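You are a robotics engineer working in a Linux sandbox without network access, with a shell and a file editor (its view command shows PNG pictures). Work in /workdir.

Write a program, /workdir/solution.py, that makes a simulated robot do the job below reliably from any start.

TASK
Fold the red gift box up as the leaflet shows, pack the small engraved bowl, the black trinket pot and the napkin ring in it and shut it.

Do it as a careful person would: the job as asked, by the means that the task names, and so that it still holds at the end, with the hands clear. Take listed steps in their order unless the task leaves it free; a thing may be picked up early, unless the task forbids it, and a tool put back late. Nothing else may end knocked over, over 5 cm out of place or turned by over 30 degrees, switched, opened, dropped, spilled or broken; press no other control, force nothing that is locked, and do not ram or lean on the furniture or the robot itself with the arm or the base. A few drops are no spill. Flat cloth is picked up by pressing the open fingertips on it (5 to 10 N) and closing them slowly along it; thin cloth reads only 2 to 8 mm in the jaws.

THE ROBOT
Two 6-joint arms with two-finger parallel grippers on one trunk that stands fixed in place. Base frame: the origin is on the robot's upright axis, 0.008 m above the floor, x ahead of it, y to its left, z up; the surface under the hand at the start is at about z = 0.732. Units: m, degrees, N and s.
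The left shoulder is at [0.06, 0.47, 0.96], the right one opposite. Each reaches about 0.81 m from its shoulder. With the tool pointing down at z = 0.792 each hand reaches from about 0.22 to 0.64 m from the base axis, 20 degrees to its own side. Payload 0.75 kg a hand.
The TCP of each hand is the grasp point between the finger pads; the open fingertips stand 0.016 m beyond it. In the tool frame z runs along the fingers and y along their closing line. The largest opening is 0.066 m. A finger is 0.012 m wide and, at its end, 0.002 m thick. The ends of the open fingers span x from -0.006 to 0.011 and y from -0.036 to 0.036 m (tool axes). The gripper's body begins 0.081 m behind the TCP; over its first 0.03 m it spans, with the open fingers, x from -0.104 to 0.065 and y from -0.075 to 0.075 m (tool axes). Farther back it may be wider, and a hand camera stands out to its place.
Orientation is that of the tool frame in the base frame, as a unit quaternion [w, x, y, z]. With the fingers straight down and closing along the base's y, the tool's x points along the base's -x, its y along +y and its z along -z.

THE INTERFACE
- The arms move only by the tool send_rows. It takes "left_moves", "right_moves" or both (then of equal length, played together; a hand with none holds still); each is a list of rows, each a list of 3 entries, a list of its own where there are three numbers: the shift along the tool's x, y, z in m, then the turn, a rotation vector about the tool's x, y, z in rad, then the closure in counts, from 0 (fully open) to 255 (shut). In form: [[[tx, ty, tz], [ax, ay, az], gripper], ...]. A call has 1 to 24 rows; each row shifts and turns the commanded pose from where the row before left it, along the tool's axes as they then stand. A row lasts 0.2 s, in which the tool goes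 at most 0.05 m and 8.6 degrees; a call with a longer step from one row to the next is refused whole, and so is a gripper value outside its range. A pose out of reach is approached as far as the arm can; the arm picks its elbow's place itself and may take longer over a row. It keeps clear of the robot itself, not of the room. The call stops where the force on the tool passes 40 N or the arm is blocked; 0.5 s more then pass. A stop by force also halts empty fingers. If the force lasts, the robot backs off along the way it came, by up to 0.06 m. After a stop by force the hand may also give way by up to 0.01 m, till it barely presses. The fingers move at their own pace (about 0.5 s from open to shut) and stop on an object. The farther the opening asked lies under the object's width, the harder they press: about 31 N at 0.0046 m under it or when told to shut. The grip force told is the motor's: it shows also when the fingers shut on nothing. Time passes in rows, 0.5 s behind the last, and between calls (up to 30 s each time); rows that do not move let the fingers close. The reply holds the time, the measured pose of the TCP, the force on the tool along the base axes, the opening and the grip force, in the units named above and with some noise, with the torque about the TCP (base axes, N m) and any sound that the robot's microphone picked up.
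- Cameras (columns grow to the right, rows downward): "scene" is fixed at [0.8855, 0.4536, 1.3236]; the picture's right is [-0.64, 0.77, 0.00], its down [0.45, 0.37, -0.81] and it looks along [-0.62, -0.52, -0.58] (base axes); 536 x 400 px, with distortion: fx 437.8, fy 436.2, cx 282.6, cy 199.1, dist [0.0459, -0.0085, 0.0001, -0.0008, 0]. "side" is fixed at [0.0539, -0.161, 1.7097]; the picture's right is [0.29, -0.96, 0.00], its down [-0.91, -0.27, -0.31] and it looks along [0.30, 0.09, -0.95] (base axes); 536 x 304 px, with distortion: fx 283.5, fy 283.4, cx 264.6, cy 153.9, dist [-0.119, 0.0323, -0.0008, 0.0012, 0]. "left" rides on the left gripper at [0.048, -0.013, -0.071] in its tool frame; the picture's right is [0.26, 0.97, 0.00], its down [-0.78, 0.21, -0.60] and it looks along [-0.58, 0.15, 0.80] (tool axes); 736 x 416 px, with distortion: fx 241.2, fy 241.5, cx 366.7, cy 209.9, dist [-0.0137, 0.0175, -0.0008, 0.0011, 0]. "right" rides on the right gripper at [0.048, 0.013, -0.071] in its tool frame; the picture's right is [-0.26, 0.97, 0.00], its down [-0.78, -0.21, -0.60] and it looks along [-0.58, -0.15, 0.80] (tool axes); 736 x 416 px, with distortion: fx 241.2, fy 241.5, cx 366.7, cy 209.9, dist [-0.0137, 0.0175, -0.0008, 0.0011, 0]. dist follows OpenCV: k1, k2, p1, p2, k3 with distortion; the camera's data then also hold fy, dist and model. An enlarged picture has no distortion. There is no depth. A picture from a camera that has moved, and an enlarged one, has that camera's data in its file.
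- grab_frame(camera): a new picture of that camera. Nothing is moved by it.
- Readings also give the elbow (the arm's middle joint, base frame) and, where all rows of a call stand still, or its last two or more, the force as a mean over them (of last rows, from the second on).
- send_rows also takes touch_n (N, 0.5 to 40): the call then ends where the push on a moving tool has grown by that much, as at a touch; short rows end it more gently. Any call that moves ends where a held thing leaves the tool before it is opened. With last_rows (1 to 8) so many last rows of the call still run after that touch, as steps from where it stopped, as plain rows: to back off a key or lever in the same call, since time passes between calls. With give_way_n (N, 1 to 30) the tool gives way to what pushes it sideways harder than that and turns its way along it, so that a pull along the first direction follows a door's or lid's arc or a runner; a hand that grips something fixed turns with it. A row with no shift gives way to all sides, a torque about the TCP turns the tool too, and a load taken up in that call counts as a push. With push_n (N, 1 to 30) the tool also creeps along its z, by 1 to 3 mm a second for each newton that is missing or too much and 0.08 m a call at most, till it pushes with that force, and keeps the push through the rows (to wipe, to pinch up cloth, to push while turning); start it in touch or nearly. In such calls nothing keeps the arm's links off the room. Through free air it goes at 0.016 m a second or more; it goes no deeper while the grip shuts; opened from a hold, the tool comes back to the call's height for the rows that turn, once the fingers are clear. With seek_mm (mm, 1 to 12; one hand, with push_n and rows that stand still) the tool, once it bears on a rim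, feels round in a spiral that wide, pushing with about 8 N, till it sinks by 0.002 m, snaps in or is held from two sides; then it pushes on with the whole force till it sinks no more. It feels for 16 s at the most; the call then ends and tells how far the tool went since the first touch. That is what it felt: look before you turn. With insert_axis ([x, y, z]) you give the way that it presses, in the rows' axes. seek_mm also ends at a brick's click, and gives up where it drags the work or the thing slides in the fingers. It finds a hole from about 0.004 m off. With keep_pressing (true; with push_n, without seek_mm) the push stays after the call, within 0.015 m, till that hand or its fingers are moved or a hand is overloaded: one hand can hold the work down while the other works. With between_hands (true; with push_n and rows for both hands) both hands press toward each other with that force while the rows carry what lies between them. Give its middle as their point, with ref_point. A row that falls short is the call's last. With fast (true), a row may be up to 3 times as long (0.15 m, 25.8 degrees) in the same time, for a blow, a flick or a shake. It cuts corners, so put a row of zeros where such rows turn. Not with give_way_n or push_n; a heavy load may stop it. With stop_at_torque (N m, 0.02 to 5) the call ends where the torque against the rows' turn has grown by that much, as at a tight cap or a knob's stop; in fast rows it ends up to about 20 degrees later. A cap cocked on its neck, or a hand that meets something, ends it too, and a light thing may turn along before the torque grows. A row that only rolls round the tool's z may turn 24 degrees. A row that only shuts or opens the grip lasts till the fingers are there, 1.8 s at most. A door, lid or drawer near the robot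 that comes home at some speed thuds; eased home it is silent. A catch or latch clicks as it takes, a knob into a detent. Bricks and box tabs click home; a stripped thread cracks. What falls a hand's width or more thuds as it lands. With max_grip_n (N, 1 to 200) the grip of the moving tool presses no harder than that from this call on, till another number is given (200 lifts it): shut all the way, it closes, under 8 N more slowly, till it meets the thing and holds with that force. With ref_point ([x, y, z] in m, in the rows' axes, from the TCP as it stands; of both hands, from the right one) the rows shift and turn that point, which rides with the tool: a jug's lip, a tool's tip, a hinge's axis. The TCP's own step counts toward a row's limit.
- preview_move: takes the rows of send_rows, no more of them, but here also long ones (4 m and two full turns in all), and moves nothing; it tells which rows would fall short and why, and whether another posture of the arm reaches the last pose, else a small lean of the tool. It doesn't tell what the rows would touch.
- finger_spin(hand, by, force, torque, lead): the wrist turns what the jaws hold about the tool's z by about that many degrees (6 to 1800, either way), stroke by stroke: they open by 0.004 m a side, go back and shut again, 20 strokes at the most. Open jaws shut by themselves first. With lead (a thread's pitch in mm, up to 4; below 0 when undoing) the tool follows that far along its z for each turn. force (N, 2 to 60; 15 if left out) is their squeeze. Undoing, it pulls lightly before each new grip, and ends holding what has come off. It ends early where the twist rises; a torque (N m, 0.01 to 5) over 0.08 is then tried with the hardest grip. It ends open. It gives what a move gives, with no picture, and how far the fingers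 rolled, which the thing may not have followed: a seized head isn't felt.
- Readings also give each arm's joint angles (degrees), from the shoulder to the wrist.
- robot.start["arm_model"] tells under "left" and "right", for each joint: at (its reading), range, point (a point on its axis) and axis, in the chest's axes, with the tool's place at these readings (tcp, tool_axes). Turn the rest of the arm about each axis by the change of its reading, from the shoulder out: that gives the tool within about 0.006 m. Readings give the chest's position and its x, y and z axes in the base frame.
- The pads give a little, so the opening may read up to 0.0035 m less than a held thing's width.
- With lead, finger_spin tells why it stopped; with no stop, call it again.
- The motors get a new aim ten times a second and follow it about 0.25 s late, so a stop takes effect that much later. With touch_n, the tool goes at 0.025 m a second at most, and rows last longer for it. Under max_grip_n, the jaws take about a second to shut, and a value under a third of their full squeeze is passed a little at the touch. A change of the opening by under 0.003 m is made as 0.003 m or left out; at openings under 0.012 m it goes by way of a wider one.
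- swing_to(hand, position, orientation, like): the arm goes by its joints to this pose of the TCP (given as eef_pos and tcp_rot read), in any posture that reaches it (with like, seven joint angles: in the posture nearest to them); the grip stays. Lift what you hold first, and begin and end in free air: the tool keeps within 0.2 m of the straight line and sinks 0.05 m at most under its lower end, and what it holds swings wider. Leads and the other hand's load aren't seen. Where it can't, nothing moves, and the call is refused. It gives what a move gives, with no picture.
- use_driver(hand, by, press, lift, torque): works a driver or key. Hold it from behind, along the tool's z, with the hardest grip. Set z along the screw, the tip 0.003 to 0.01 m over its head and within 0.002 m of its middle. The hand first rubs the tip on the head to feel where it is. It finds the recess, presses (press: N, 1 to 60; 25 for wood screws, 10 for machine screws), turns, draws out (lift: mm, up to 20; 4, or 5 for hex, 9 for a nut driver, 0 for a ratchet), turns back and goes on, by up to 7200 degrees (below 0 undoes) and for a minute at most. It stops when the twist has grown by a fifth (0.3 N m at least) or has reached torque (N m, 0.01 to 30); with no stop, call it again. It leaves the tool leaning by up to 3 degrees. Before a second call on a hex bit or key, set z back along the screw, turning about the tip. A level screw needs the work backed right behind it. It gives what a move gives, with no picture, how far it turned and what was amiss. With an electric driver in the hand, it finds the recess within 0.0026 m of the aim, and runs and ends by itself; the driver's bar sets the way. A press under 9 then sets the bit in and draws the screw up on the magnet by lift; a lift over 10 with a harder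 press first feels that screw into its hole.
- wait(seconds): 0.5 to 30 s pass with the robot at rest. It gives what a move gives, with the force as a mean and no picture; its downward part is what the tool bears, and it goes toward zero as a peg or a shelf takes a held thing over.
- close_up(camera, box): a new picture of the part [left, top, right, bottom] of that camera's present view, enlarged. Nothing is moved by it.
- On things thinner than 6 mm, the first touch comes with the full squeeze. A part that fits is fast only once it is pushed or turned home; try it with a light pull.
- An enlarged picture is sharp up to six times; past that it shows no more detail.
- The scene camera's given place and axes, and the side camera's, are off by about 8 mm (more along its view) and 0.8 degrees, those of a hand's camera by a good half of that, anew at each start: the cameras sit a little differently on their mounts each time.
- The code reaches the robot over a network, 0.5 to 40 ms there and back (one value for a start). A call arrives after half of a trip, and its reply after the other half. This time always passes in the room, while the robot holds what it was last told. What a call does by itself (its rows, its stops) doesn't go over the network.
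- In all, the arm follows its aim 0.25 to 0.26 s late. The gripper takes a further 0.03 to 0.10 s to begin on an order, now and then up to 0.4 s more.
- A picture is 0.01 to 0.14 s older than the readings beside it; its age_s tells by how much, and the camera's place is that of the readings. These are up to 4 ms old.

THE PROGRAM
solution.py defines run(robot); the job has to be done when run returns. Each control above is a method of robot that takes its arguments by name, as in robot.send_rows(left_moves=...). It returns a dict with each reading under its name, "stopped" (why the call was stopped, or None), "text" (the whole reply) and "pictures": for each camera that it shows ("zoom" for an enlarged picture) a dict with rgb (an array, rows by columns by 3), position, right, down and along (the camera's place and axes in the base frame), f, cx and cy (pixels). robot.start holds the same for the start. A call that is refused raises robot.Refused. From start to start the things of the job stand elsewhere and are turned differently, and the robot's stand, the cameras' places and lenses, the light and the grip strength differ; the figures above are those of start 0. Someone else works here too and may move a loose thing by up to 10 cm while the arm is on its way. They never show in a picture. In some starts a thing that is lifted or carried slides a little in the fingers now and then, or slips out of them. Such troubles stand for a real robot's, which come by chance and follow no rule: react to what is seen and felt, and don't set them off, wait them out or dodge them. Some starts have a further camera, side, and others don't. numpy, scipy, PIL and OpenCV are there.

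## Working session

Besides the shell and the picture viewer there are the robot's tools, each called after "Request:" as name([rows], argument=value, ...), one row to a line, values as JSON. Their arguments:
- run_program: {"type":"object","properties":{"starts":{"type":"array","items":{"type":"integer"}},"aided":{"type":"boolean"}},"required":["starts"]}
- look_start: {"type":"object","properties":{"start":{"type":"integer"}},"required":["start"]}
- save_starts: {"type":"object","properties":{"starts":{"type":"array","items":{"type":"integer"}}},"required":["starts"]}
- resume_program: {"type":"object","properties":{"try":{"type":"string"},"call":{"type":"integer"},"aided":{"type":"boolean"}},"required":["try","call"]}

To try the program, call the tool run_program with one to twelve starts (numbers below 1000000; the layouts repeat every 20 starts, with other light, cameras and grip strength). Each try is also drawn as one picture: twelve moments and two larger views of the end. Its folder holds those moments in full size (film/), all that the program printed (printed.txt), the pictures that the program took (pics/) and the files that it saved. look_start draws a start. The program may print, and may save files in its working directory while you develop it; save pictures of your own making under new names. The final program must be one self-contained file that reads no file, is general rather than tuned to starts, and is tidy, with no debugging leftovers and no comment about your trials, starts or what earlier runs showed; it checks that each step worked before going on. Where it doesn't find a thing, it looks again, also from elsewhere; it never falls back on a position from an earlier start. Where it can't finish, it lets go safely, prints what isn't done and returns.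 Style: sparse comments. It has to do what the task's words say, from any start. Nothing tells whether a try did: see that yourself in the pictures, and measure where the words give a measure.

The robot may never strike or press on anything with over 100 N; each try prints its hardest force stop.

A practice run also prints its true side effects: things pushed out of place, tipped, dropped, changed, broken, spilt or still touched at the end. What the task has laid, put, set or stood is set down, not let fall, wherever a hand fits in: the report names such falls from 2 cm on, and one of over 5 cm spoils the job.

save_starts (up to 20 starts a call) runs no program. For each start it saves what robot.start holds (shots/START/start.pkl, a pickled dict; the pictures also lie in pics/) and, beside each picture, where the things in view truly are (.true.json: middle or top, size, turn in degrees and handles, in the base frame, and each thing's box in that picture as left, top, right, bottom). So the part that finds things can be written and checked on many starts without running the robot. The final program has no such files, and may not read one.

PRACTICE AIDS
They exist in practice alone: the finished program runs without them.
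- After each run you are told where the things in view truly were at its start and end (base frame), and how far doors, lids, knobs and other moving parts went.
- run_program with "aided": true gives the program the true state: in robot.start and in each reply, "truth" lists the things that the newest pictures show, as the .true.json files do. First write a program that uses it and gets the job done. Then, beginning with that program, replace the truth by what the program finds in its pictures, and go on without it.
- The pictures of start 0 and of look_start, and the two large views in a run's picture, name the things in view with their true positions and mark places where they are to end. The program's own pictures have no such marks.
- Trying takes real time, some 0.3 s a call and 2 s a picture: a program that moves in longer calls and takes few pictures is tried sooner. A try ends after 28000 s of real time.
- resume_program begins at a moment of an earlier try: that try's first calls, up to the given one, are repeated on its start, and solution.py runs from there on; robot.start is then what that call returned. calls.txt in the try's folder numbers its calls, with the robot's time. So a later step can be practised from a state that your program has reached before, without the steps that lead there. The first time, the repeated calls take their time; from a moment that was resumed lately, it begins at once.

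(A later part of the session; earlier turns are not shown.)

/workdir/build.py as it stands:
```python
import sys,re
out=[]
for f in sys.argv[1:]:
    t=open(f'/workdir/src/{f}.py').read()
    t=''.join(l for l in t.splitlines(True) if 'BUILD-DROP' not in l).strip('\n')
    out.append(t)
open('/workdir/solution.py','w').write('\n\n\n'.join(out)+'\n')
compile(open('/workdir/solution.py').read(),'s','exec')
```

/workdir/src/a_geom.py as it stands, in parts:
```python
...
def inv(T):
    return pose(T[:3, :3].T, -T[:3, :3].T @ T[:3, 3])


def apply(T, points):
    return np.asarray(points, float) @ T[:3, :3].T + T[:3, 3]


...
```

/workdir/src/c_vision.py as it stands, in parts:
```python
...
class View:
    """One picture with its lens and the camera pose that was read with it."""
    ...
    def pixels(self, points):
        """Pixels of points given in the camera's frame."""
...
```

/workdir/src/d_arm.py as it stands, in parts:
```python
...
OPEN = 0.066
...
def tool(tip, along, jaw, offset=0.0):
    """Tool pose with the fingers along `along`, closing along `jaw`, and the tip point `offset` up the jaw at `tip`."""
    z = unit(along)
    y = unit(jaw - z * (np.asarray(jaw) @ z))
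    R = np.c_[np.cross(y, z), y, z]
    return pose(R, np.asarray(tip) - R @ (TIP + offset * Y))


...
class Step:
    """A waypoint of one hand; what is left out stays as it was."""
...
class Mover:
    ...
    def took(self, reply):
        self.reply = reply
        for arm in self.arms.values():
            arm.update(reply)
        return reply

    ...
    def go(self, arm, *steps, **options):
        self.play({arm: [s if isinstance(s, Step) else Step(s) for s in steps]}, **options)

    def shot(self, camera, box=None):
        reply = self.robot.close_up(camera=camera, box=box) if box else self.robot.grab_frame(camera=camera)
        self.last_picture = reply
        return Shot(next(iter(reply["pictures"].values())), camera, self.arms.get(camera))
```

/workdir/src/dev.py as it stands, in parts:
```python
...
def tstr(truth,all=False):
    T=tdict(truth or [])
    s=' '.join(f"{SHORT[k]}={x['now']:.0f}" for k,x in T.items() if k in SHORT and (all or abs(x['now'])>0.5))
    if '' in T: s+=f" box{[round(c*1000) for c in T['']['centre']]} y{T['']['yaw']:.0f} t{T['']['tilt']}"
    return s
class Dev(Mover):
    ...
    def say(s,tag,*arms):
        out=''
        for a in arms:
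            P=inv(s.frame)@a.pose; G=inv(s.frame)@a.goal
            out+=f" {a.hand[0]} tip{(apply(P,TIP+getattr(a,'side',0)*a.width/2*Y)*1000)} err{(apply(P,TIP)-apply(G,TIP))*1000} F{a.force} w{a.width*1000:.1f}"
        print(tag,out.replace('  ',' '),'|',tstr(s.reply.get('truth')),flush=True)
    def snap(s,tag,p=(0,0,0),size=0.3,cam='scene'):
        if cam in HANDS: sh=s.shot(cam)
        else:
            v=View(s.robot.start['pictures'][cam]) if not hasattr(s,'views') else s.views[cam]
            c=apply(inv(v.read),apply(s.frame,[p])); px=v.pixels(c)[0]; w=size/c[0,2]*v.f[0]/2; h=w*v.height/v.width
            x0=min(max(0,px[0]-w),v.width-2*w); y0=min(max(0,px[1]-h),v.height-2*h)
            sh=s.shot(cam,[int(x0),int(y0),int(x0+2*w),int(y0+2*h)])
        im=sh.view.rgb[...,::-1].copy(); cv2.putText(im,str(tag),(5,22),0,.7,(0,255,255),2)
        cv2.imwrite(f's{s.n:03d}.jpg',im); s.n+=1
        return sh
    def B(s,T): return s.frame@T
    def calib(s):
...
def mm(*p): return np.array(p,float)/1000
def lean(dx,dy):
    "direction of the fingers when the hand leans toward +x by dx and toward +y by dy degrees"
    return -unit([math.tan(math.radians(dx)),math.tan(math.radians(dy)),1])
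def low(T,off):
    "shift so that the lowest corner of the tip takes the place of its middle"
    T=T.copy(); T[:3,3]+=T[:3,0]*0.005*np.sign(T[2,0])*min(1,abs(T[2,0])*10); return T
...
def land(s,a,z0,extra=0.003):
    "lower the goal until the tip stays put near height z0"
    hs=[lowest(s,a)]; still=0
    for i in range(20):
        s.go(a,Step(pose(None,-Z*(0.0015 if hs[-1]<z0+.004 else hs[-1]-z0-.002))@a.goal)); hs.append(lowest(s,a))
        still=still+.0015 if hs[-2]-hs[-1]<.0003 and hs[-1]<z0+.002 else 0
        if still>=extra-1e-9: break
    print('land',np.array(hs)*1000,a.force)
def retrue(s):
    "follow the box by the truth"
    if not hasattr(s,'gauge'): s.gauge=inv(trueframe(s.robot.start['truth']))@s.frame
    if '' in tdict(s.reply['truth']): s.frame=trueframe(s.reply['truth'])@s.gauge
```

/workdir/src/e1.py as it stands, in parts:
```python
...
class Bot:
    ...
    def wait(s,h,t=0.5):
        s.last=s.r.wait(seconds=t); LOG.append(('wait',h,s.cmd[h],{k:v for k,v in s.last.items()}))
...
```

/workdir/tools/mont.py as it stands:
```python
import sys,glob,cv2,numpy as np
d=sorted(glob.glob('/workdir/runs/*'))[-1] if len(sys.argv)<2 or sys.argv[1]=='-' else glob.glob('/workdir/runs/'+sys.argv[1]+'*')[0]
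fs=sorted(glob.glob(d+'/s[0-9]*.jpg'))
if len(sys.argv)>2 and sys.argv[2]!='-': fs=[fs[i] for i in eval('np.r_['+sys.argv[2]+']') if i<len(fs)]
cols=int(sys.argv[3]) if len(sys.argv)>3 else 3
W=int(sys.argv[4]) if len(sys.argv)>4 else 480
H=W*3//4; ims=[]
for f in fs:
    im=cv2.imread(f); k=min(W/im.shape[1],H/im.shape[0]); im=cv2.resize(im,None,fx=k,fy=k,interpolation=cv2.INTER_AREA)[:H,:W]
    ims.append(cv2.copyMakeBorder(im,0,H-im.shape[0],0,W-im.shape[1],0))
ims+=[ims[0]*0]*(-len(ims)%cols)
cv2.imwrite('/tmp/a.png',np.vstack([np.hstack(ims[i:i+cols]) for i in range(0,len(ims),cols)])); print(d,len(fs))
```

Request:
run_program(starts=[6], aided=true)

```text
start 6: the program ran to its end; ended at 152 s after 83 calls; force stops 0; side effects: bx box is still touched; picture: runs/021_start6/film.png
truly, at the start (base frame, m): red gift box middle [0.381, 0.123, 0.739], turned -1.0 degrees; small engraved bowl middle [0.375, -0.149, 0.75], turned -117.0 degrees; red gift box inside top [0.381, 0.125, 0.741], turned -1.0 degrees; black trinket pot middle [0.471, -0.169, 0.749], turned 127.0 degrees; napkin ring middle [0.579, -0.065, 0.75], turned -116.0 degrees; red gift box front wall middle [0.379, 0.01, 0.739], turned to -0.0 degrees (shut 90.0, open 0.0); red gift box left side middle [0.257, 0.125, 0.739], turned to 0.0 degrees (shut 90.0, open 0.0); red gift box left front ear middle [0.256, 0.012, 0.739], turned to -0.0 degrees (shut 90.0, open 0.0); red gift box wall top middle [0.379, -0.02, 0.739], turned to -0.0 degrees (shut 90.0, open 0.0); red gift box inner wall middle [0.379, -0.049, 0.739], turned to -0.0 degrees (shut 90.0, open 0.0); red gift box back wall middle [0.382, 0.237, 0.739], turned to -0.0 degrees (shut 90.0, open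 0.0); red gift box right side middle [0.504, 0.122, 0.739], turned to 0.0 degrees (shut 90.0, open 0.0); red gift box left back ear middle [0.259, 0.237, 0.739], turned to 0.0 degrees (shut 90.0, open 0.0); red gift box right front ear middle [0.502, 0.009, 0.739], turned to -0.0 degrees (shut 90.0, open 0.0); red gift box right back ear middle [0.505, 0.234, 0.739], turned to 0.0 degrees (shut 90.0, open 0.0); red gift box lid middle [0.383, 0.345, 0.739], turned to 0.0 degrees (shut 90.0, open 0.0)
truly, at the end (base frame, m): red gift box middle [0.372, 0.124, 0.739], turned 3.0 degrees; small engraved bowl middle [0.375, -0.149, 0.75], turned -117.0 degrees; red gift box inside top [0.372, 0.125, 0.741], turned 3.0 degrees; black trinket pot middle [0.471, -0.169, 0.749], turned 127.0 degrees; napkin ring middle [0.579, -0.065, 0.75], turned -116.0 degrees; red gift box front wall middle [0.378, 0.011, 0.739], turned to 0.0 degrees (shut 90.0, open 0.0); red gift box right side middle [0.495, 0.13, 0.739], turned to 0.0 degrees (shut 90.0, open 0.0); red gift box right back ear middle [0.489, 0.243, 0.739], turned to 0.0 degrees (shut 90.0, open 0.0); red gift box wall top middle [0.379, -0.019, 0.739], turned to -0.0 degrees (shut 90.0, open 0.0); red gift box inner wall middle [0.381, -0.049, 0.739], turned to -0.0 degrees (shut 90.0, open 0.0); red gift box left front ear middle [0.255, 0.005, 0.739], turned to 0.0 degrees (shut 90.0, open 0.0); red gift box left side middle [0.249, 0.117, 0.739], turned to 0.0 degrees (shut 90.0, open 0.0); red gift box right front ear middle [0.501, 0.018, 0.739], turned to 0.0 degrees (shut 90.0, open 0.0); red gift box back wall middle [0.366, 0.237, 0.739], turned to 0.0 degrees (shut 90.0, open 0.0); red gift box right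 lid wing middle [0.473, 0.354, 0.739], turned to 0.0 degrees (shut 90.0, open 0.0); red gift box left back ear middle [0.243, 0.23, 0.739], turned to 0.0 degrees (shut 90.0, open 0.0)
truly, parts that move: red gift box front wall turns from 90 (shut) to 0 (open) degrees: -0 at the start, -0 to -0 on the way, 0 at the end; red gift box left side turns from 90 (shut) to 0 (open) degrees: 0 at the start, 0 to 0 on the way, 0 at the end; red gift box left front ear turns from 90 (shut) to 0 (open) degrees: -0 at the start, -0 to -0 on the way, 0 at the end; red gift box wall top turns from 90 (shut) to 0 (open) degrees: -0 at the start, -0 to -0 on the way, -0 at the end; red gift box inner wall turns from 90 (shut) to 0 (open) degrees: -0 at the start, -0 to -0 on the way, -0 at the end; red gift box back wall turns from 90 (shut) to 0 (open) degrees: -0 at the start, -0 to -0 on the way, 0 at the end; red gift box right side turns from 90 (shut) to 0 (open) degrees: 0 at the start, 0 to 10.1 on the way, 0 at the end; red gift box left back ear turns from 90 (shut) to 0 (open) degrees: 0 at the start, 0 to 0 on the way, 0 at the end
w40.6 |  box[379, 123, 739] y0 t0
up  l tip[145.9 48.6  4.6] err[5.3 1.5 2.1] F[12.9 -3.9 -4. ] w40.8 |  box[378, 123, 739] y0 t0
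up  l tip[141.7 47.5  5.2] err[2.9 0.5 0.8] F[ 8.9 -2.8 -4.6] w40.3 |  box[378, 123, 739] y0 t0
up  l tip[137.6 45.6  6.1] err[ 0.3 -1.3 -0.2] F[ 9.3 -3.1 -3.8] w40.3 |  box[378, 123, 739] y0 t0
up  l tip[135.6 45.5  8.2] err[-0.1 -1.3 -0.1] F[ 9.2 -3.8 -4.1] w40.3 |  box[378, 123, 739] y0 t0
off  l tip[159.4 47.9  8. ] err[-1.3 0.4 -0.3] F[-9.5 2.2 2. ] w40.3 |  box[378, 123, 739] y0 t0
land [ 3.7  0.4  0.3 -0.5 -0.6 -0.5] [-5.7  3.   3.5]
close  l tip[145.2 48.5  3.4] err[ 2.9 2.4 -0.4] F[-4.5 3.3 1.7] w41.3 | fS=1 box[376, 123, 739] y1 t0
up  l tip[143.3 44.3  5. ] err[ 2.8 -1.7 -0.9] F[ 8.1 -4.7 -3.5] w40.6 | fS=1 box[376, 123, 739] y1 t0
up  l tip[140.5 43.7  6.3] err[ 1.5 -2.2 -1.5] F[ 9.6 -4.4 -3.9] w40.6 | fS=1 box[376, 123, 739] y1 t0
up  l tip[138.8 43.4  8.8] err[ 1.3 -2.5 -1. ] F[ 9.2 -3.7 -4.7] w40.6 | fS=1 box[376, 123, 739] y1 t0
up  l tip[135.2 44.3 10.8] err[-0.7 -1.7 -1.1] F[ 9.8 -3.9 -3.3] w40.6 | fS=1 box[376, 123, 739] y1 t0
off  l tip[158.9 46.  11. ] err[-2.1 -0.2 -0.8] F[-9.6 4.6 1.9] w40.6 | fS=1 box[376, 123, 739] y1 t0
land [ 8.3 -1.1 -1.1 -1.1] [-10.9   6.8   6.7]
close  l tip[145.3 54.1  0.8] err[3.1 4. 0. ] F[0.8 3.2 2.2] w41.0 | fS=2 box[373, 124, 739] y2 t0
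up  l tip[145.  53.8  2.6] err[ 4.2 3.7 -0.2] F[14.7 -6.3 -5.2] w41.1 | fS=4 box[373, 124, 739] y2 t0
up  l tip[144.7 53.9  4.7] err[ 5.4 3.8 -0.1] F[16.8 -5.9 -4.6] w41.3 | fS=6 box[373, 124, 739] y2 t0
up  l tip[144.5 54.2  5.4] err[ 6.6 4. -1.5] F[15.7 -5.4 -5.2] w41.3 | fS=8 box[373, 124, 739] y2 t0
up  l tip[143.3 55.  8.3] err[ 6.9 4.8 -0.5] F[17.3 -5.9 -6.3] w41.4 | fS=10 box[373, 124, 739] y3 t0
20  l tip[137.  49.4 13.7] err[-0. -0.7 0.1] F[-1.8 1.8 -3.3] w40.3 |  box[372, 124, 739] y3 t0
35  l tip[134.3 49.  25.2] err[ 0.8 -1.1 0.5] F[10.8 -7. -2.2] w40.3 |  box[372, 124, 739] y3 t0
50  l tip[125.1 47.9 33.5] err[-0.4 -2.1 0. ] F[ 6.7 -3. -3. ] w40.3 |  box[372, 124, 739] y3 t0
70  box[372, 124, 739] y3 t0
back  box[372, 124, 739] y3 t0
90  box[372, 124, 739] y3 t0
back  box[372, 124, 739] y3 t0
110  box[372, 124, 739] y3 t0
back  box[372, 124, 739] y3 t0
130  box[372, 124, 739] y3 t0
back  box[372, 124, 739] y3 t0
150  box[372, 124, 739] y3 t0
back  box[372, 124, 739] y3 t0
170  box[372, 124, 739] y3 t0
back  box[372, 124, 739] y3 t0
wait  l tip[149.9 49.3 25. ] err[-1.2 -0.7 0.7] F[-10.9  6.3  1.7] w40.3 |  box[372, 124, 739] y3 t0
```

```bash
cd /workdir && cat > src/x.py <<'E'
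def run(robot):
    s=Dev(robot); s.calib(); L,R=s.left,s.right; L.side=1; retrue(s)
    H=lambda z:s.B(low(tool(mm(-50,30,z),lean(-15,-45),-X),0))
    s.go(R,Step(H(80),opening=0),H(10)); land(s,R,.0016,.0015); s.go(R,Step(force=[3,0,-16]),Step()); s.say('hold',R); retrue(s)
    def F(r,th,dz=0,w=OPEN):
        p=mm(96.5+r*math.cos(math.radians(th)),40,r*math.sin(math.radians(th))-1.+dz)
        return s.B(tool(p,lean(10,0),X,w/2))
    s.go(L,Step(F(58,0,40),opening=OPEN),F(58,0,10)); land(s,L,-.0012)
    w=.040
    s.go(L,Step(opening=w),Step()); s.say('close',L)
    for th in (1,3,6,10,15,20,30,40):
        retrue(s); a=math.radians(th)
        s.go(L,Step(F(51,th,w=w),force=s.frame[:3,:3]@[-10*math.cos(a),0,-10*math.sin(a)],speed=.003)); s.say(th,L)
    s.snap('40',cam='left')
    s.go(L,Step(F(65,40,w=w),force=[0,0,0]),F(70,8,w=w)); s.say('free',L); s.snap('free',cam='left'); retrue(s)
    s.go(L,F(50,6,w=w),F(42,15,w=w),F(42,30,w=w))
    for top in (50,70,90,110,130,150,170):
        s.go(L,*[Step(F(42,th,w=w),speed=.008) for th in range(40,top+1,10)],Step()); print(top,tstr(s.reply['truth']))
        s.go(L,*[Step(F(42,th,w=w),speed=.008) for th in range(top,30,-10)],Step(F(45,15,w=w),speed=.008)); print('back',tstr(s.reply['truth']))
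    s.took(robot.wait(seconds=30)); s.say('wait',L)
E
python3 build.py a_geom b_model c_vision d_arm e_track dev x
```

```text
(no output)
```

Request:
run_program(starts=[6], aided=true)

```text
start 6: the program ran to its end; ended at 142 s after 70 calls; force stops 0; side effects: bx box is still touched; picture: runs/022_start6/film.png
truly, at the start (base frame, m): red gift box middle [0.381, 0.123, 0.739], turned -1.0 degrees; small engraved bowl middle [0.375, -0.149, 0.75], turned -117.0 degrees; red gift box inside top [0.381, 0.125, 0.741], turned -1.0 degrees; black trinket pot middle [0.471, -0.169, 0.749], turned 127.0 degrees; napkin ring middle [0.579, -0.065, 0.75], turned -116.0 degrees; red gift box front wall middle [0.379, 0.01, 0.739], turned to -0.0 degrees (shut 90.0, open 0.0); red gift box left side middle [0.257, 0.125, 0.739], turned to 0.0 degrees (shut 90.0, open 0.0); red gift box left front ear middle [0.256, 0.012, 0.739], turned to -0.0 degrees (shut 90.0, open 0.0); red gift box wall top middle [0.379, -0.02, 0.739], turned to -0.0 degrees (shut 90.0, open 0.0); red gift box inner wall middle [0.379, -0.049, 0.739], turned to -0.0 degrees (shut 90.0, open 0.0); red gift box back wall middle [0.382, 0.237, 0.739], turned to -0.0 degrees (shut 90.0, open 0.0); red gift box right side middle [0.504, 0.122, 0.739], turned to 0.0 degrees (shut 90.0, open 0.0); red gift box left back ear middle [0.259, 0.237, 0.739], turned to 0.0 degrees (shut 90.0, open 0.0); red gift box right front ear middle [0.502, 0.009, 0.739], turned to -0.0 degrees (shut 90.0, open 0.0); red gift box right back ear middle [0.505, 0.234, 0.739], turned to 0.0 degrees (shut 90.0, open 0.0); red gift box lid middle [0.383, 0.345, 0.739], turned to 0.0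 degrees (shut 90.0, open 0.0)
truly, at the end (base frame, m): red gift box middle [0.356, 0.124, 0.739], turned 0.0 degrees; small engraved bowl middle [0.375, -0.149, 0.75], turned -117.0 degrees; red gift box inside top [0.356, 0.126, 0.741], turned 0.0 degrees; black trinket pot middle [0.471, -0.169, 0.749], turned 127.0 degrees; napkin ring middle [0.579, -0.065, 0.75], turned -116.0 degrees; red gift box right side middle [0.479, 0.125, 0.739], turned to 0.0 degrees (shut 90.0, open 0.0); red gift box right back ear middle [0.478, 0.237, 0.739], turned to 0.0 degrees (shut 90.0, open 0.0); red gift box back wall middle [0.355, 0.237, 0.739], turned to 0.0 degrees (shut 90.0, open 0.0); red gift box left side middle [0.233, 0.123, 0.739], turned to 0.0 degrees (shut 90.0, open 0.0); red gift box left back ear middle [0.232, 0.236, 0.739], turned to 0.0 degrees (shut 90.0, open 0.0); red gift box front wall middle [0.357, 0.011, 0.739], turned to 0.1 degrees (shut 90.0, open 0.0); red gift box right front ear middle [0.48, 0.012, 0.739], turned to 0.0 degrees (shut 90.0, open 0.0); red gift box wall top middle [0.357, -0.019, 0.739], turned to -0.0 degrees (shut 90.0, open 0.0); red gift box left front ear middle [0.234, 0.011, 0.739], turned to 0.0 degrees (shut 90.0, open 0.0); red gift box right lid wing middle [0.467, 0.349, 0.739], turned to 0.0 degrees (shut 90.0, open 0.0); red gift box inner wall middle [0.357, -0.049, 0.739], turned to -0.0 degrees (shut 90.0, open 0.0)
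truly, parts that move: red gift box front wall turns from 90 (shut) to 0 (open) degrees: -0 at the start, -0 to 0.1 on the way, 0.1 at the end; red gift box left side turns from 90 (shut) to 0 (open) degrees: 0 at the start, 0 to 0 on the way, 0 at the end; red gift box left front ear turns from 90 (shut) to 0 (open) degrees: -0 at the start, -0 to -0 on the way, 0 at the end; red gift box wall top turns from 90 (shut) to 0 (open) degrees: -0 at the start, -0 to -0 on the way, -0 at the end; red gift box inner wall turns from 90 (shut) to 0 (open) degrees: -0 at the start, -0 to -0 on the way, -0 at the end; red gift box back wall turns from 90 (shut) to 0 (open) degrees: -0 at the start, -0 to -0 on the way, 0 at the end; red gift box right side turns from 90 (shut) to 0 (open) degrees: 0 at the start, 0 to 2.2 on the way, 0 at the end; red gift box left back ear turns from 90 (shut) to 0 (open) degrees: 0 at the start, 0 to 0 on the way, 0 at the end
cal [3. 4. 5. 6. 2. 6. 3. 4. 5. 5. 4. 5.] [384.5 120.8 737.4] [ 0.8  0.1  0.  -0.2 -2.1  1.2] [-1.7  0.3  0.   1.9  1.7 -1.3]
mounts [(array([-4.3, -3.3, -3.6]), array([-3.8, -3.2, -3.4])), (array([ 4.8, -2.1, -5.1]), array([ 5.1, -2.2, -4.8]))]
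land [9.3 4.3 2.5 2.  2. ] [-4.  -5.5  4.1]
hold  r tip[-47.2 31.2  5. ] err[ 2.8 -2.3 1.7] F[-0.5 0.3 21.1] w0.0 |  box[381, 123, 739] y-1 t0
land [ 6.6  0.9 -0.5 -0.9 -0.8 -0.7] [-15.   10.1   8.4]
close  l tip[144.2 42.9  0.7] err[2.2 2.8 1.1] F[-2.3 2.9 1.5] w40.6 | fS=1 box[376, 124, 739] y0 t0
1  l tip[143.1 39.9  1.6] err[-5.2 -0.2 2.3] F[22.9 -7.3 -3.2] w41.9 | fS=2 box[370, 124, 739] y0 t0
3  l tip[140.4 40.1  3.3] err[-7.7 -0.  2.5] F[22.3 -8.4 -4. ] w41.8 | fS=2 box[362, 124, 739] y0 t0
6  l tip[131.6 34.4  2.2] err[-15.5 -5.4 -1.1] F[11.1 -5.9 -2. ] w40.2 |  box[356, 124, 739] y0 t0
10  l tip[127.6 35.1  2. ] err[-18.8 -4.8 -4.6] F[11. -7.1 -2. ] w40.0 |  box[356, 124, 739] y0 t0
15  l tip[123.8 34.2  4. ] err[-21.6 -5.6 -7. ] F[ 9.3 -6.9 -4.6] w39.8 |  box[356, 124, 739] y0 t0
20  l tip[123.1 34.9  6.9] err[-20.9 -4.9 -8.3] F[10.8 -6.6 -2.5] w39.8 |  box[356, 124, 739] y0 t0
30  l tip[119.1 37.  12.8] err[-21.2 -2.9 -10.4] F[10.4 -6.8 -2.9] w39.8 |  box[356, 124, 739] y0 t0
40  l tip[116.  38.3 19. ] err[-19.2 -1.7 -11.6] F[10.7 -8. -3.1] w39.8 |  box[356, 124, 739] y0 t0
free  l tip[165.  40.5  9.5] err[-0.7 0.5 0.7] F[-11.3  6.9  1.6] w39.8 |  box[356, 124, 739] y0 t0
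50  box[356, 124, 739] y0 t0
back  box[356, 124, 739] y0 t0
70  box[356, 124, 739] y0 t0
back  box[356, 124, 739] y0 t0
90  box[356, 124, 739] y0 t0
back  box[356, 124, 739] y0 t0
110  box[356, 124, 739] y0 t0
back  box[356, 124, 739] y0 t0
130  box[356, 124, 739] y0 t0
back  box[356, 124, 739] y0 t0
150  box[356, 124, 739] y0 t0
back  box[356, 124, 739] y0 t0
170  box[356, 124, 739] y0 t0
back  box[356, 124, 739] y0 t0
wait  l tip[138.9 38.4 12. ] err[-0.9 -1.6 1.4] F[-10.  6.8  1.8] w39.8 |  box[356, 124, 739] y0 t0
```

```bash
cd /workdir && ls runs/022_start6/film; python3 -c "
import cv2
im=cv2.imread('runs/022_start6/film.png'); print(im.shape)"
```

```text
00_0s.png
01_11s.png
02_17s.png
03_30s.png
04_44s.png
05_59s.png
06_64s.png
07_75s.png
08_88s.png
09_100s.png
10_108s.png
11_142s.png
(1000, 1280, 3)
```

View /workdir/runs/022_start6/film.png

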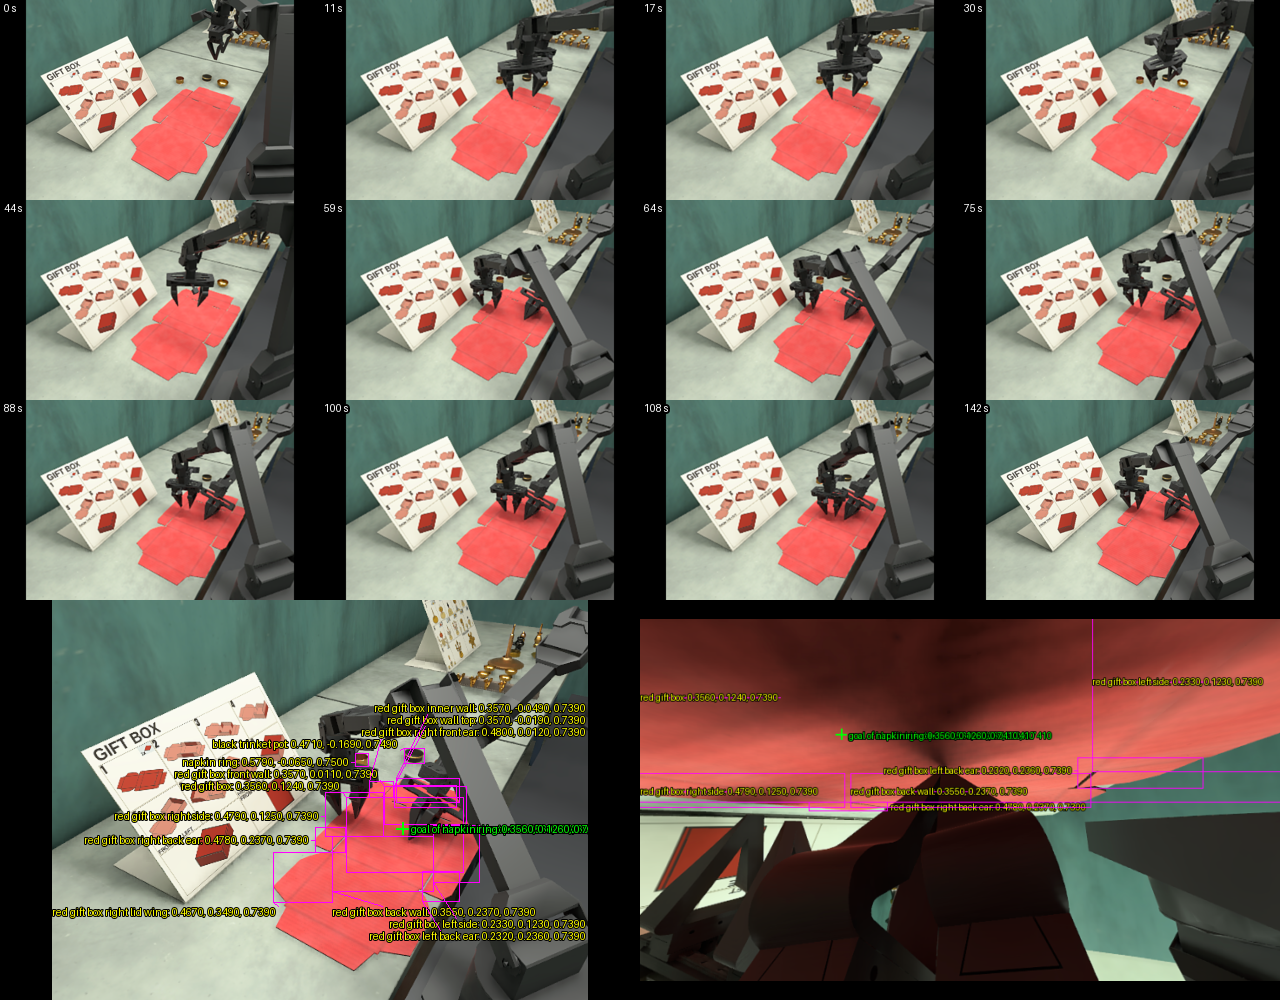

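```bash
cd /workdir && cat >> src/dev.py <<'E'
def tipsnap(s,a,tag,side=1,half=62):
    px=View(s.robot.start['pictures'][a.hand]).pixels(apply(inv(a.mount),[[.0025,side*a.width/2,.016]]))[0]; h=half*416/736
    sh=s.shot(a.hand,[int(px[0]-half),int(px[1]-h),int(px[0]+half),int(px[1]+h)]); im=np.clip(255*(sh.view.rgb[...,::-1]/255.)**.7,0,255).astype('uint8').copy()
    cv2.putText(im,str(tag),(5,32),0,1.1,(0,255,255),2); cv2.imwrite(f's{s.n:03d}.jpg',im); s.n+=1
E
sed -i 's/^H=W\*3\/\/4; ims=\[\]/H=max(int(W*cv2.imread(f).shape[0]\/cv2.imread(f).shape[1]) for f in fs); ims=[]/' tools/mont.py
cat > src/x.py <<'E'
def run(robot):
    s=Dev(robot); s.calib(); L,R=s.left,s.right; L.side=1; retrue(s)
    H=lambda z:s.B(low(tool(mm(-55,0,z),lean(-10,-25),-X),0))
    s.go(R,Step(H(80),opening=0),H(10)); land(s,R,.0016,.0015); s.go(R,Step(force=[3,0,-20]),Step()); s.say('hold',R); retrue(s)
    def F(r,th,dz=0,w=OPEN):
        p=mm(96.5+r*math.cos(math.radians(th)),40,r*math.sin(math.radians(th))-1.+dz)
        return s.B(tool(p,lean(10,0),X,w/2))
    s.go(L,Step(F(58,0,40),opening=OPEN),F(58,0,10)); land(s,L,-.0012); tipsnap(s,L,'down')
    w=.044
    s.go(L,Step(opening=w),Step()); s.say('close',L,R); tipsnap(s,L,'close')
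    for th in (2,4,7,10,13,16,20,25,30,40):
        retrue(s)
        s.go(L,Step(F(45,th*53/45,w=w),speed=.003)); s.say(th,L); tipsnap(s,L,th)
    s.go(L,F(65,40,w=w),F(70,8,w=w)); s.say('free',L,R); s.snap('free',cam='left'); retrue(s)
    if 'fS' not in tstr(s.reply['truth']): return
    s.go(L,F(50,6,w=w),F(42,15,w=w),F(42,30,w=w))
    for top in (50,70,90,110,130,150,170):
        s.go(L,*[Step(F(42,th,w=w),speed=.008) for th in range(40,top+1,10)],Step()); print(top,tstr(s.reply['truth']))
        s.go(L,*[Step(F(42,th,w=w),speed=.008) for th in range(top,30,-10)],Step(F(45,15,w=w),speed=.008)); print('back',tstr(s.reply['truth']))
    s.took(robot.wait(seconds=30)); s.say('wait',L)
E
python3 build.py a_geom b_model c_vision d_arm e_track dev x
```

```text
(no output)
```

Request:
run_program(starts=[6], aided=true)

```text
start 6: the program ran to its end; ended at 73 s after 66 calls; force stops 0; side effects: bx box is still touched; picture: runs/023_start6/film.png
truly, at the start (base frame, m): red gift box middle [0.381, 0.123, 0.739], turned -1.0 degrees; small engraved bowl middle [0.375, -0.149, 0.75], turned -117.0 degrees; red gift box inside top [0.381, 0.125, 0.741], turned -1.0 degrees; black trinket pot middle [0.471, -0.169, 0.749], turned 127.0 degrees; napkin ring middle [0.579, -0.065, 0.75], turned -116.0 degrees; red gift box front wall middle [0.379, 0.01, 0.739], turned to -0.0 degrees (shut 90.0, open 0.0); red gift box left side middle [0.257, 0.125, 0.739], turned to 0.0 degrees (shut 90.0, open 0.0); red gift box left front ear middle [0.256, 0.012, 0.739], turned to -0.0 degrees (shut 90.0, open 0.0); red gift box wall top middle [0.379, -0.02, 0.739], turned to -0.0 degrees (shut 90.0, open 0.0); red gift box inner wall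 middle [0.379, -0.049, 0.739], turned to -0.0 degrees (shut 90.0, open 0.0); red gift box back wall middle [0.382, 0.237, 0.739], turned to -0.0 degrees (shut 90.0, open 0.0); red gift box right side middle [0.504, 0.122, 0.739], turned to 0.0 degrees (shut 90.0, open 0.0); red gift box left back ear middle [0.259, 0.237, 0.739], turned to 0.0 degrees (shut 90.0, open 0.0); red gift box right front ear middle [0.502, 0.009, 0.739], turned to -0.0 degrees (shut 90.0, open 0.0); red gift box right back ear middle [0.505, 0.234, 0.739], turned to 0.0 degrees (shut 90.0, open 0.0); red gift box lid middle [0.383, 0.345, 0.739], turned to 0.0 degrees (shut 90.0, open 0.0)
truly, at the end (base frame, m): red gift box middle [0.379, 0.123, 0.739], turned 0.0 degrees; small engraved bowl middle [0.375, -0.149, 0.75], turned -117.0 degrees; red gift box inside top [0.379, 0.125, 0.741], turned 0.0 degrees; black trinket pot middle [0.471, -0.169, 0.749], turned 127.0 degrees; napkin ring middle [0.579, -0.065, 0.75], turned -116.0 degrees; red gift box right side middle [0.502, 0.123, 0.739], turned to 0.5 degrees (shut 90.0, open 0.0); red gift box left side middle [0.256, 0.123, 0.739], turned to 0.0 degrees (shut 90.0, open 0.0); red gift box right back ear middle [0.502, 0.236, 0.739], turned to 0.0 degrees (shut 90.0, open 0.0); red gift box back wall middle [0.379, 0.236, 0.739], turned to 0.0 degrees (shut 90.0, open 0.0); red gift box front wall middle [0.379, 0.01, 0.739], turned to 0.0 degrees (shut 90.0, open 0.0); red gift box left back ear middle [0.256, 0.235, 0.739], turned to 0.0 degrees (shut 90.0, open 0.0); red gift box left front ear middle [0.256, 0.01, 0.739], turned to 0.0 degrees (shut 90.0, open 0.0); red gift box wall top middle [0.379, -0.02, 0.739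], turned to -0.0 degrees (shut 90.0, open 0.0); red gift box right front ear middle [0.502, 0.011, 0.739], turned to 0.0 degrees (shut 90.0, open 0.0); red gift box inner wall middle [0.379, -0.049, 0.739], turned to -0.0 degrees (shut 90.0, open 0.0); red gift box right lid wing middle [0.492, 0.348, 0.739], turned to 0.0 degrees (shut 90.0, open 0.0)
truly, parts that move: red gift box front wall turns from 90 (shut) to 0 (open) degrees: -0 at the start, -0 to -0 on the way, 0 at the end; red gift box left side turns from 90 (shut) to 0 (open) degrees: 0 at the start, 0 to 0 on the way, 0 at the end; red gift box left front ear turns from 90 (shut) to 0 (open) degrees: -0 at the start, -0 to -0 on the way, 0 at the end; red gift box wall top turns from 90 (shut) to 0 (open) degrees: -0 at the start, -0 to -0 on the way, -0 at the end; red gift box inner wall turns from 90 (shut) to 0 (open) degrees: -0 at the start, -0 to -0 on the way, -0 at the end; red gift box back wall turns from 90 (shut) to 0 (open) degrees: -0 at the start, -0 to -0 on the way, 0 at the end; red gift box right side turns from 90 (shut) to 0 (open) degrees: 0 at the start, 0 to 5.9 on the way, 0.5 at the end; red gift box left back ear turns from 90 (shut) to 0 (open) degrees: 0 at the start, 0 to 0 on the way, 0 at the end
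cal [3. 4. 5. 7. 3. 5. 3. 5. 4. 5. 4. 5.] [384.6 120.8 737.6] [ 0.7  0.1  0.  -0.2 -2.1  1.2] [-1.7  0.3 -0.1  1.8  1.8 -1.3]
mounts [(array([-4.3, -3.3, -3.6]), array([-3.8, -3.2, -3.4])), (array([ 4.7, -2.1, -5.1]), array([ 5.1, -2.2, -4.8]))]
land [8.4 5.2 6.  2.1 1.7 1.6] [ -5.7 -11.    4.5]
hold  r tip[-57.5  4.1  3.1] err[-2.5 -0.4 2.7] F[ 0.3 8.3 20. ] w0.0 |  box[381, 123, 739] y-1 t0
land [ 6.6 -0.3 -0.5 -0.8] [-6.5  3.6  2.6]
close  l tip[147.  43.5  1.1] err[ 2.8 3.4 -1. ] F[1. 1.8 1. ] w45.0 r tip[-58.5  4.  3.2] err[-3.5 -0.5 2.8] F[-0.5 8. 20.1] w0.0 | fS=1 box[379, 123, 739] y0 t0
2  l tip[149.  41.8  5.4] err[6.9 1.7 4.3] F[ 19.7 -10.3 -4.5] w45.1 | fS=6 box[379, 123, 739] y0 t0
4  l tip[142.3 41.1  4.3] err[0.9 1. 1.5] F[ 7.2 -3.9 -3.8] w44.0 | fS=1 box[379, 123, 739] y0 t0
7  l tip[140.9 41.5  4.9] err[-0.1 1.4 -0.5] F[ 9. -4.4 -4.1] w44.0 | fS=1 box[379, 123, 739] y0 t0
10  l tip[140.3 40.5  8.8] err[-0.3 0.4 0.6] F[12. -8.1 -3.7] w44.0 | fS=1 box[379, 123, 739] y0 t0
13  l tip[140.2 40.6 11.7] err[0.3 0.5 0.8] F[10.4 -7.3 -3.6] w44.0 | fS=1 box[379, 123, 739] y0 t0
16  l tip[139.4 39.4 14.5] err[ 0.3 -0.7 0.9] F[11.8 -7.2 -2.8] w44.0 | fS=1 box[379, 123, 739] y0 t0
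20  l tip[137.3 39.3 17.2] err[-0.5 -0.8 0.2] F[ 7.1 -4.9 -3.3] w44.0 | fS=1 box[379, 123, 739] y0 t0
25  l tip[135.6 39.5 21.9] err[-0.1 -0.6 0.8] F[10.8 -6.4 -2.3] w44.0 | fS=1 box[379, 123, 739] y0 t0
30  l tip[133.1 39.  25.9] err[-0.1 -1.  1. ] F[12.3 -7.8 -3.7] w44.0 | fS=1 box[379, 123, 739] y0 t0
40  l tip[127.2 39.4 32.3] err[ 0.1 -0.6 0.4] F[11.4 -6.8 -2. ] w44.0 | fS=1 box[379, 123, 739] y0 t0
free  l tip[165.4 40.1  9.8] err[-0.4 0.2 1. ] F[-14.  6.6  2. ] w44.0 r tip[-56.4  4.8  3.1] err[-3.5 -0.6 2.7] F[-1.4 6.5 24. ] w0.0 |  box[379, 123, 739] y0 t0
```

```bash
cd /workdir && python3 tools/mont.py - 0:12 4 390
```

```text
/workdir/runs/023_start6 12
```

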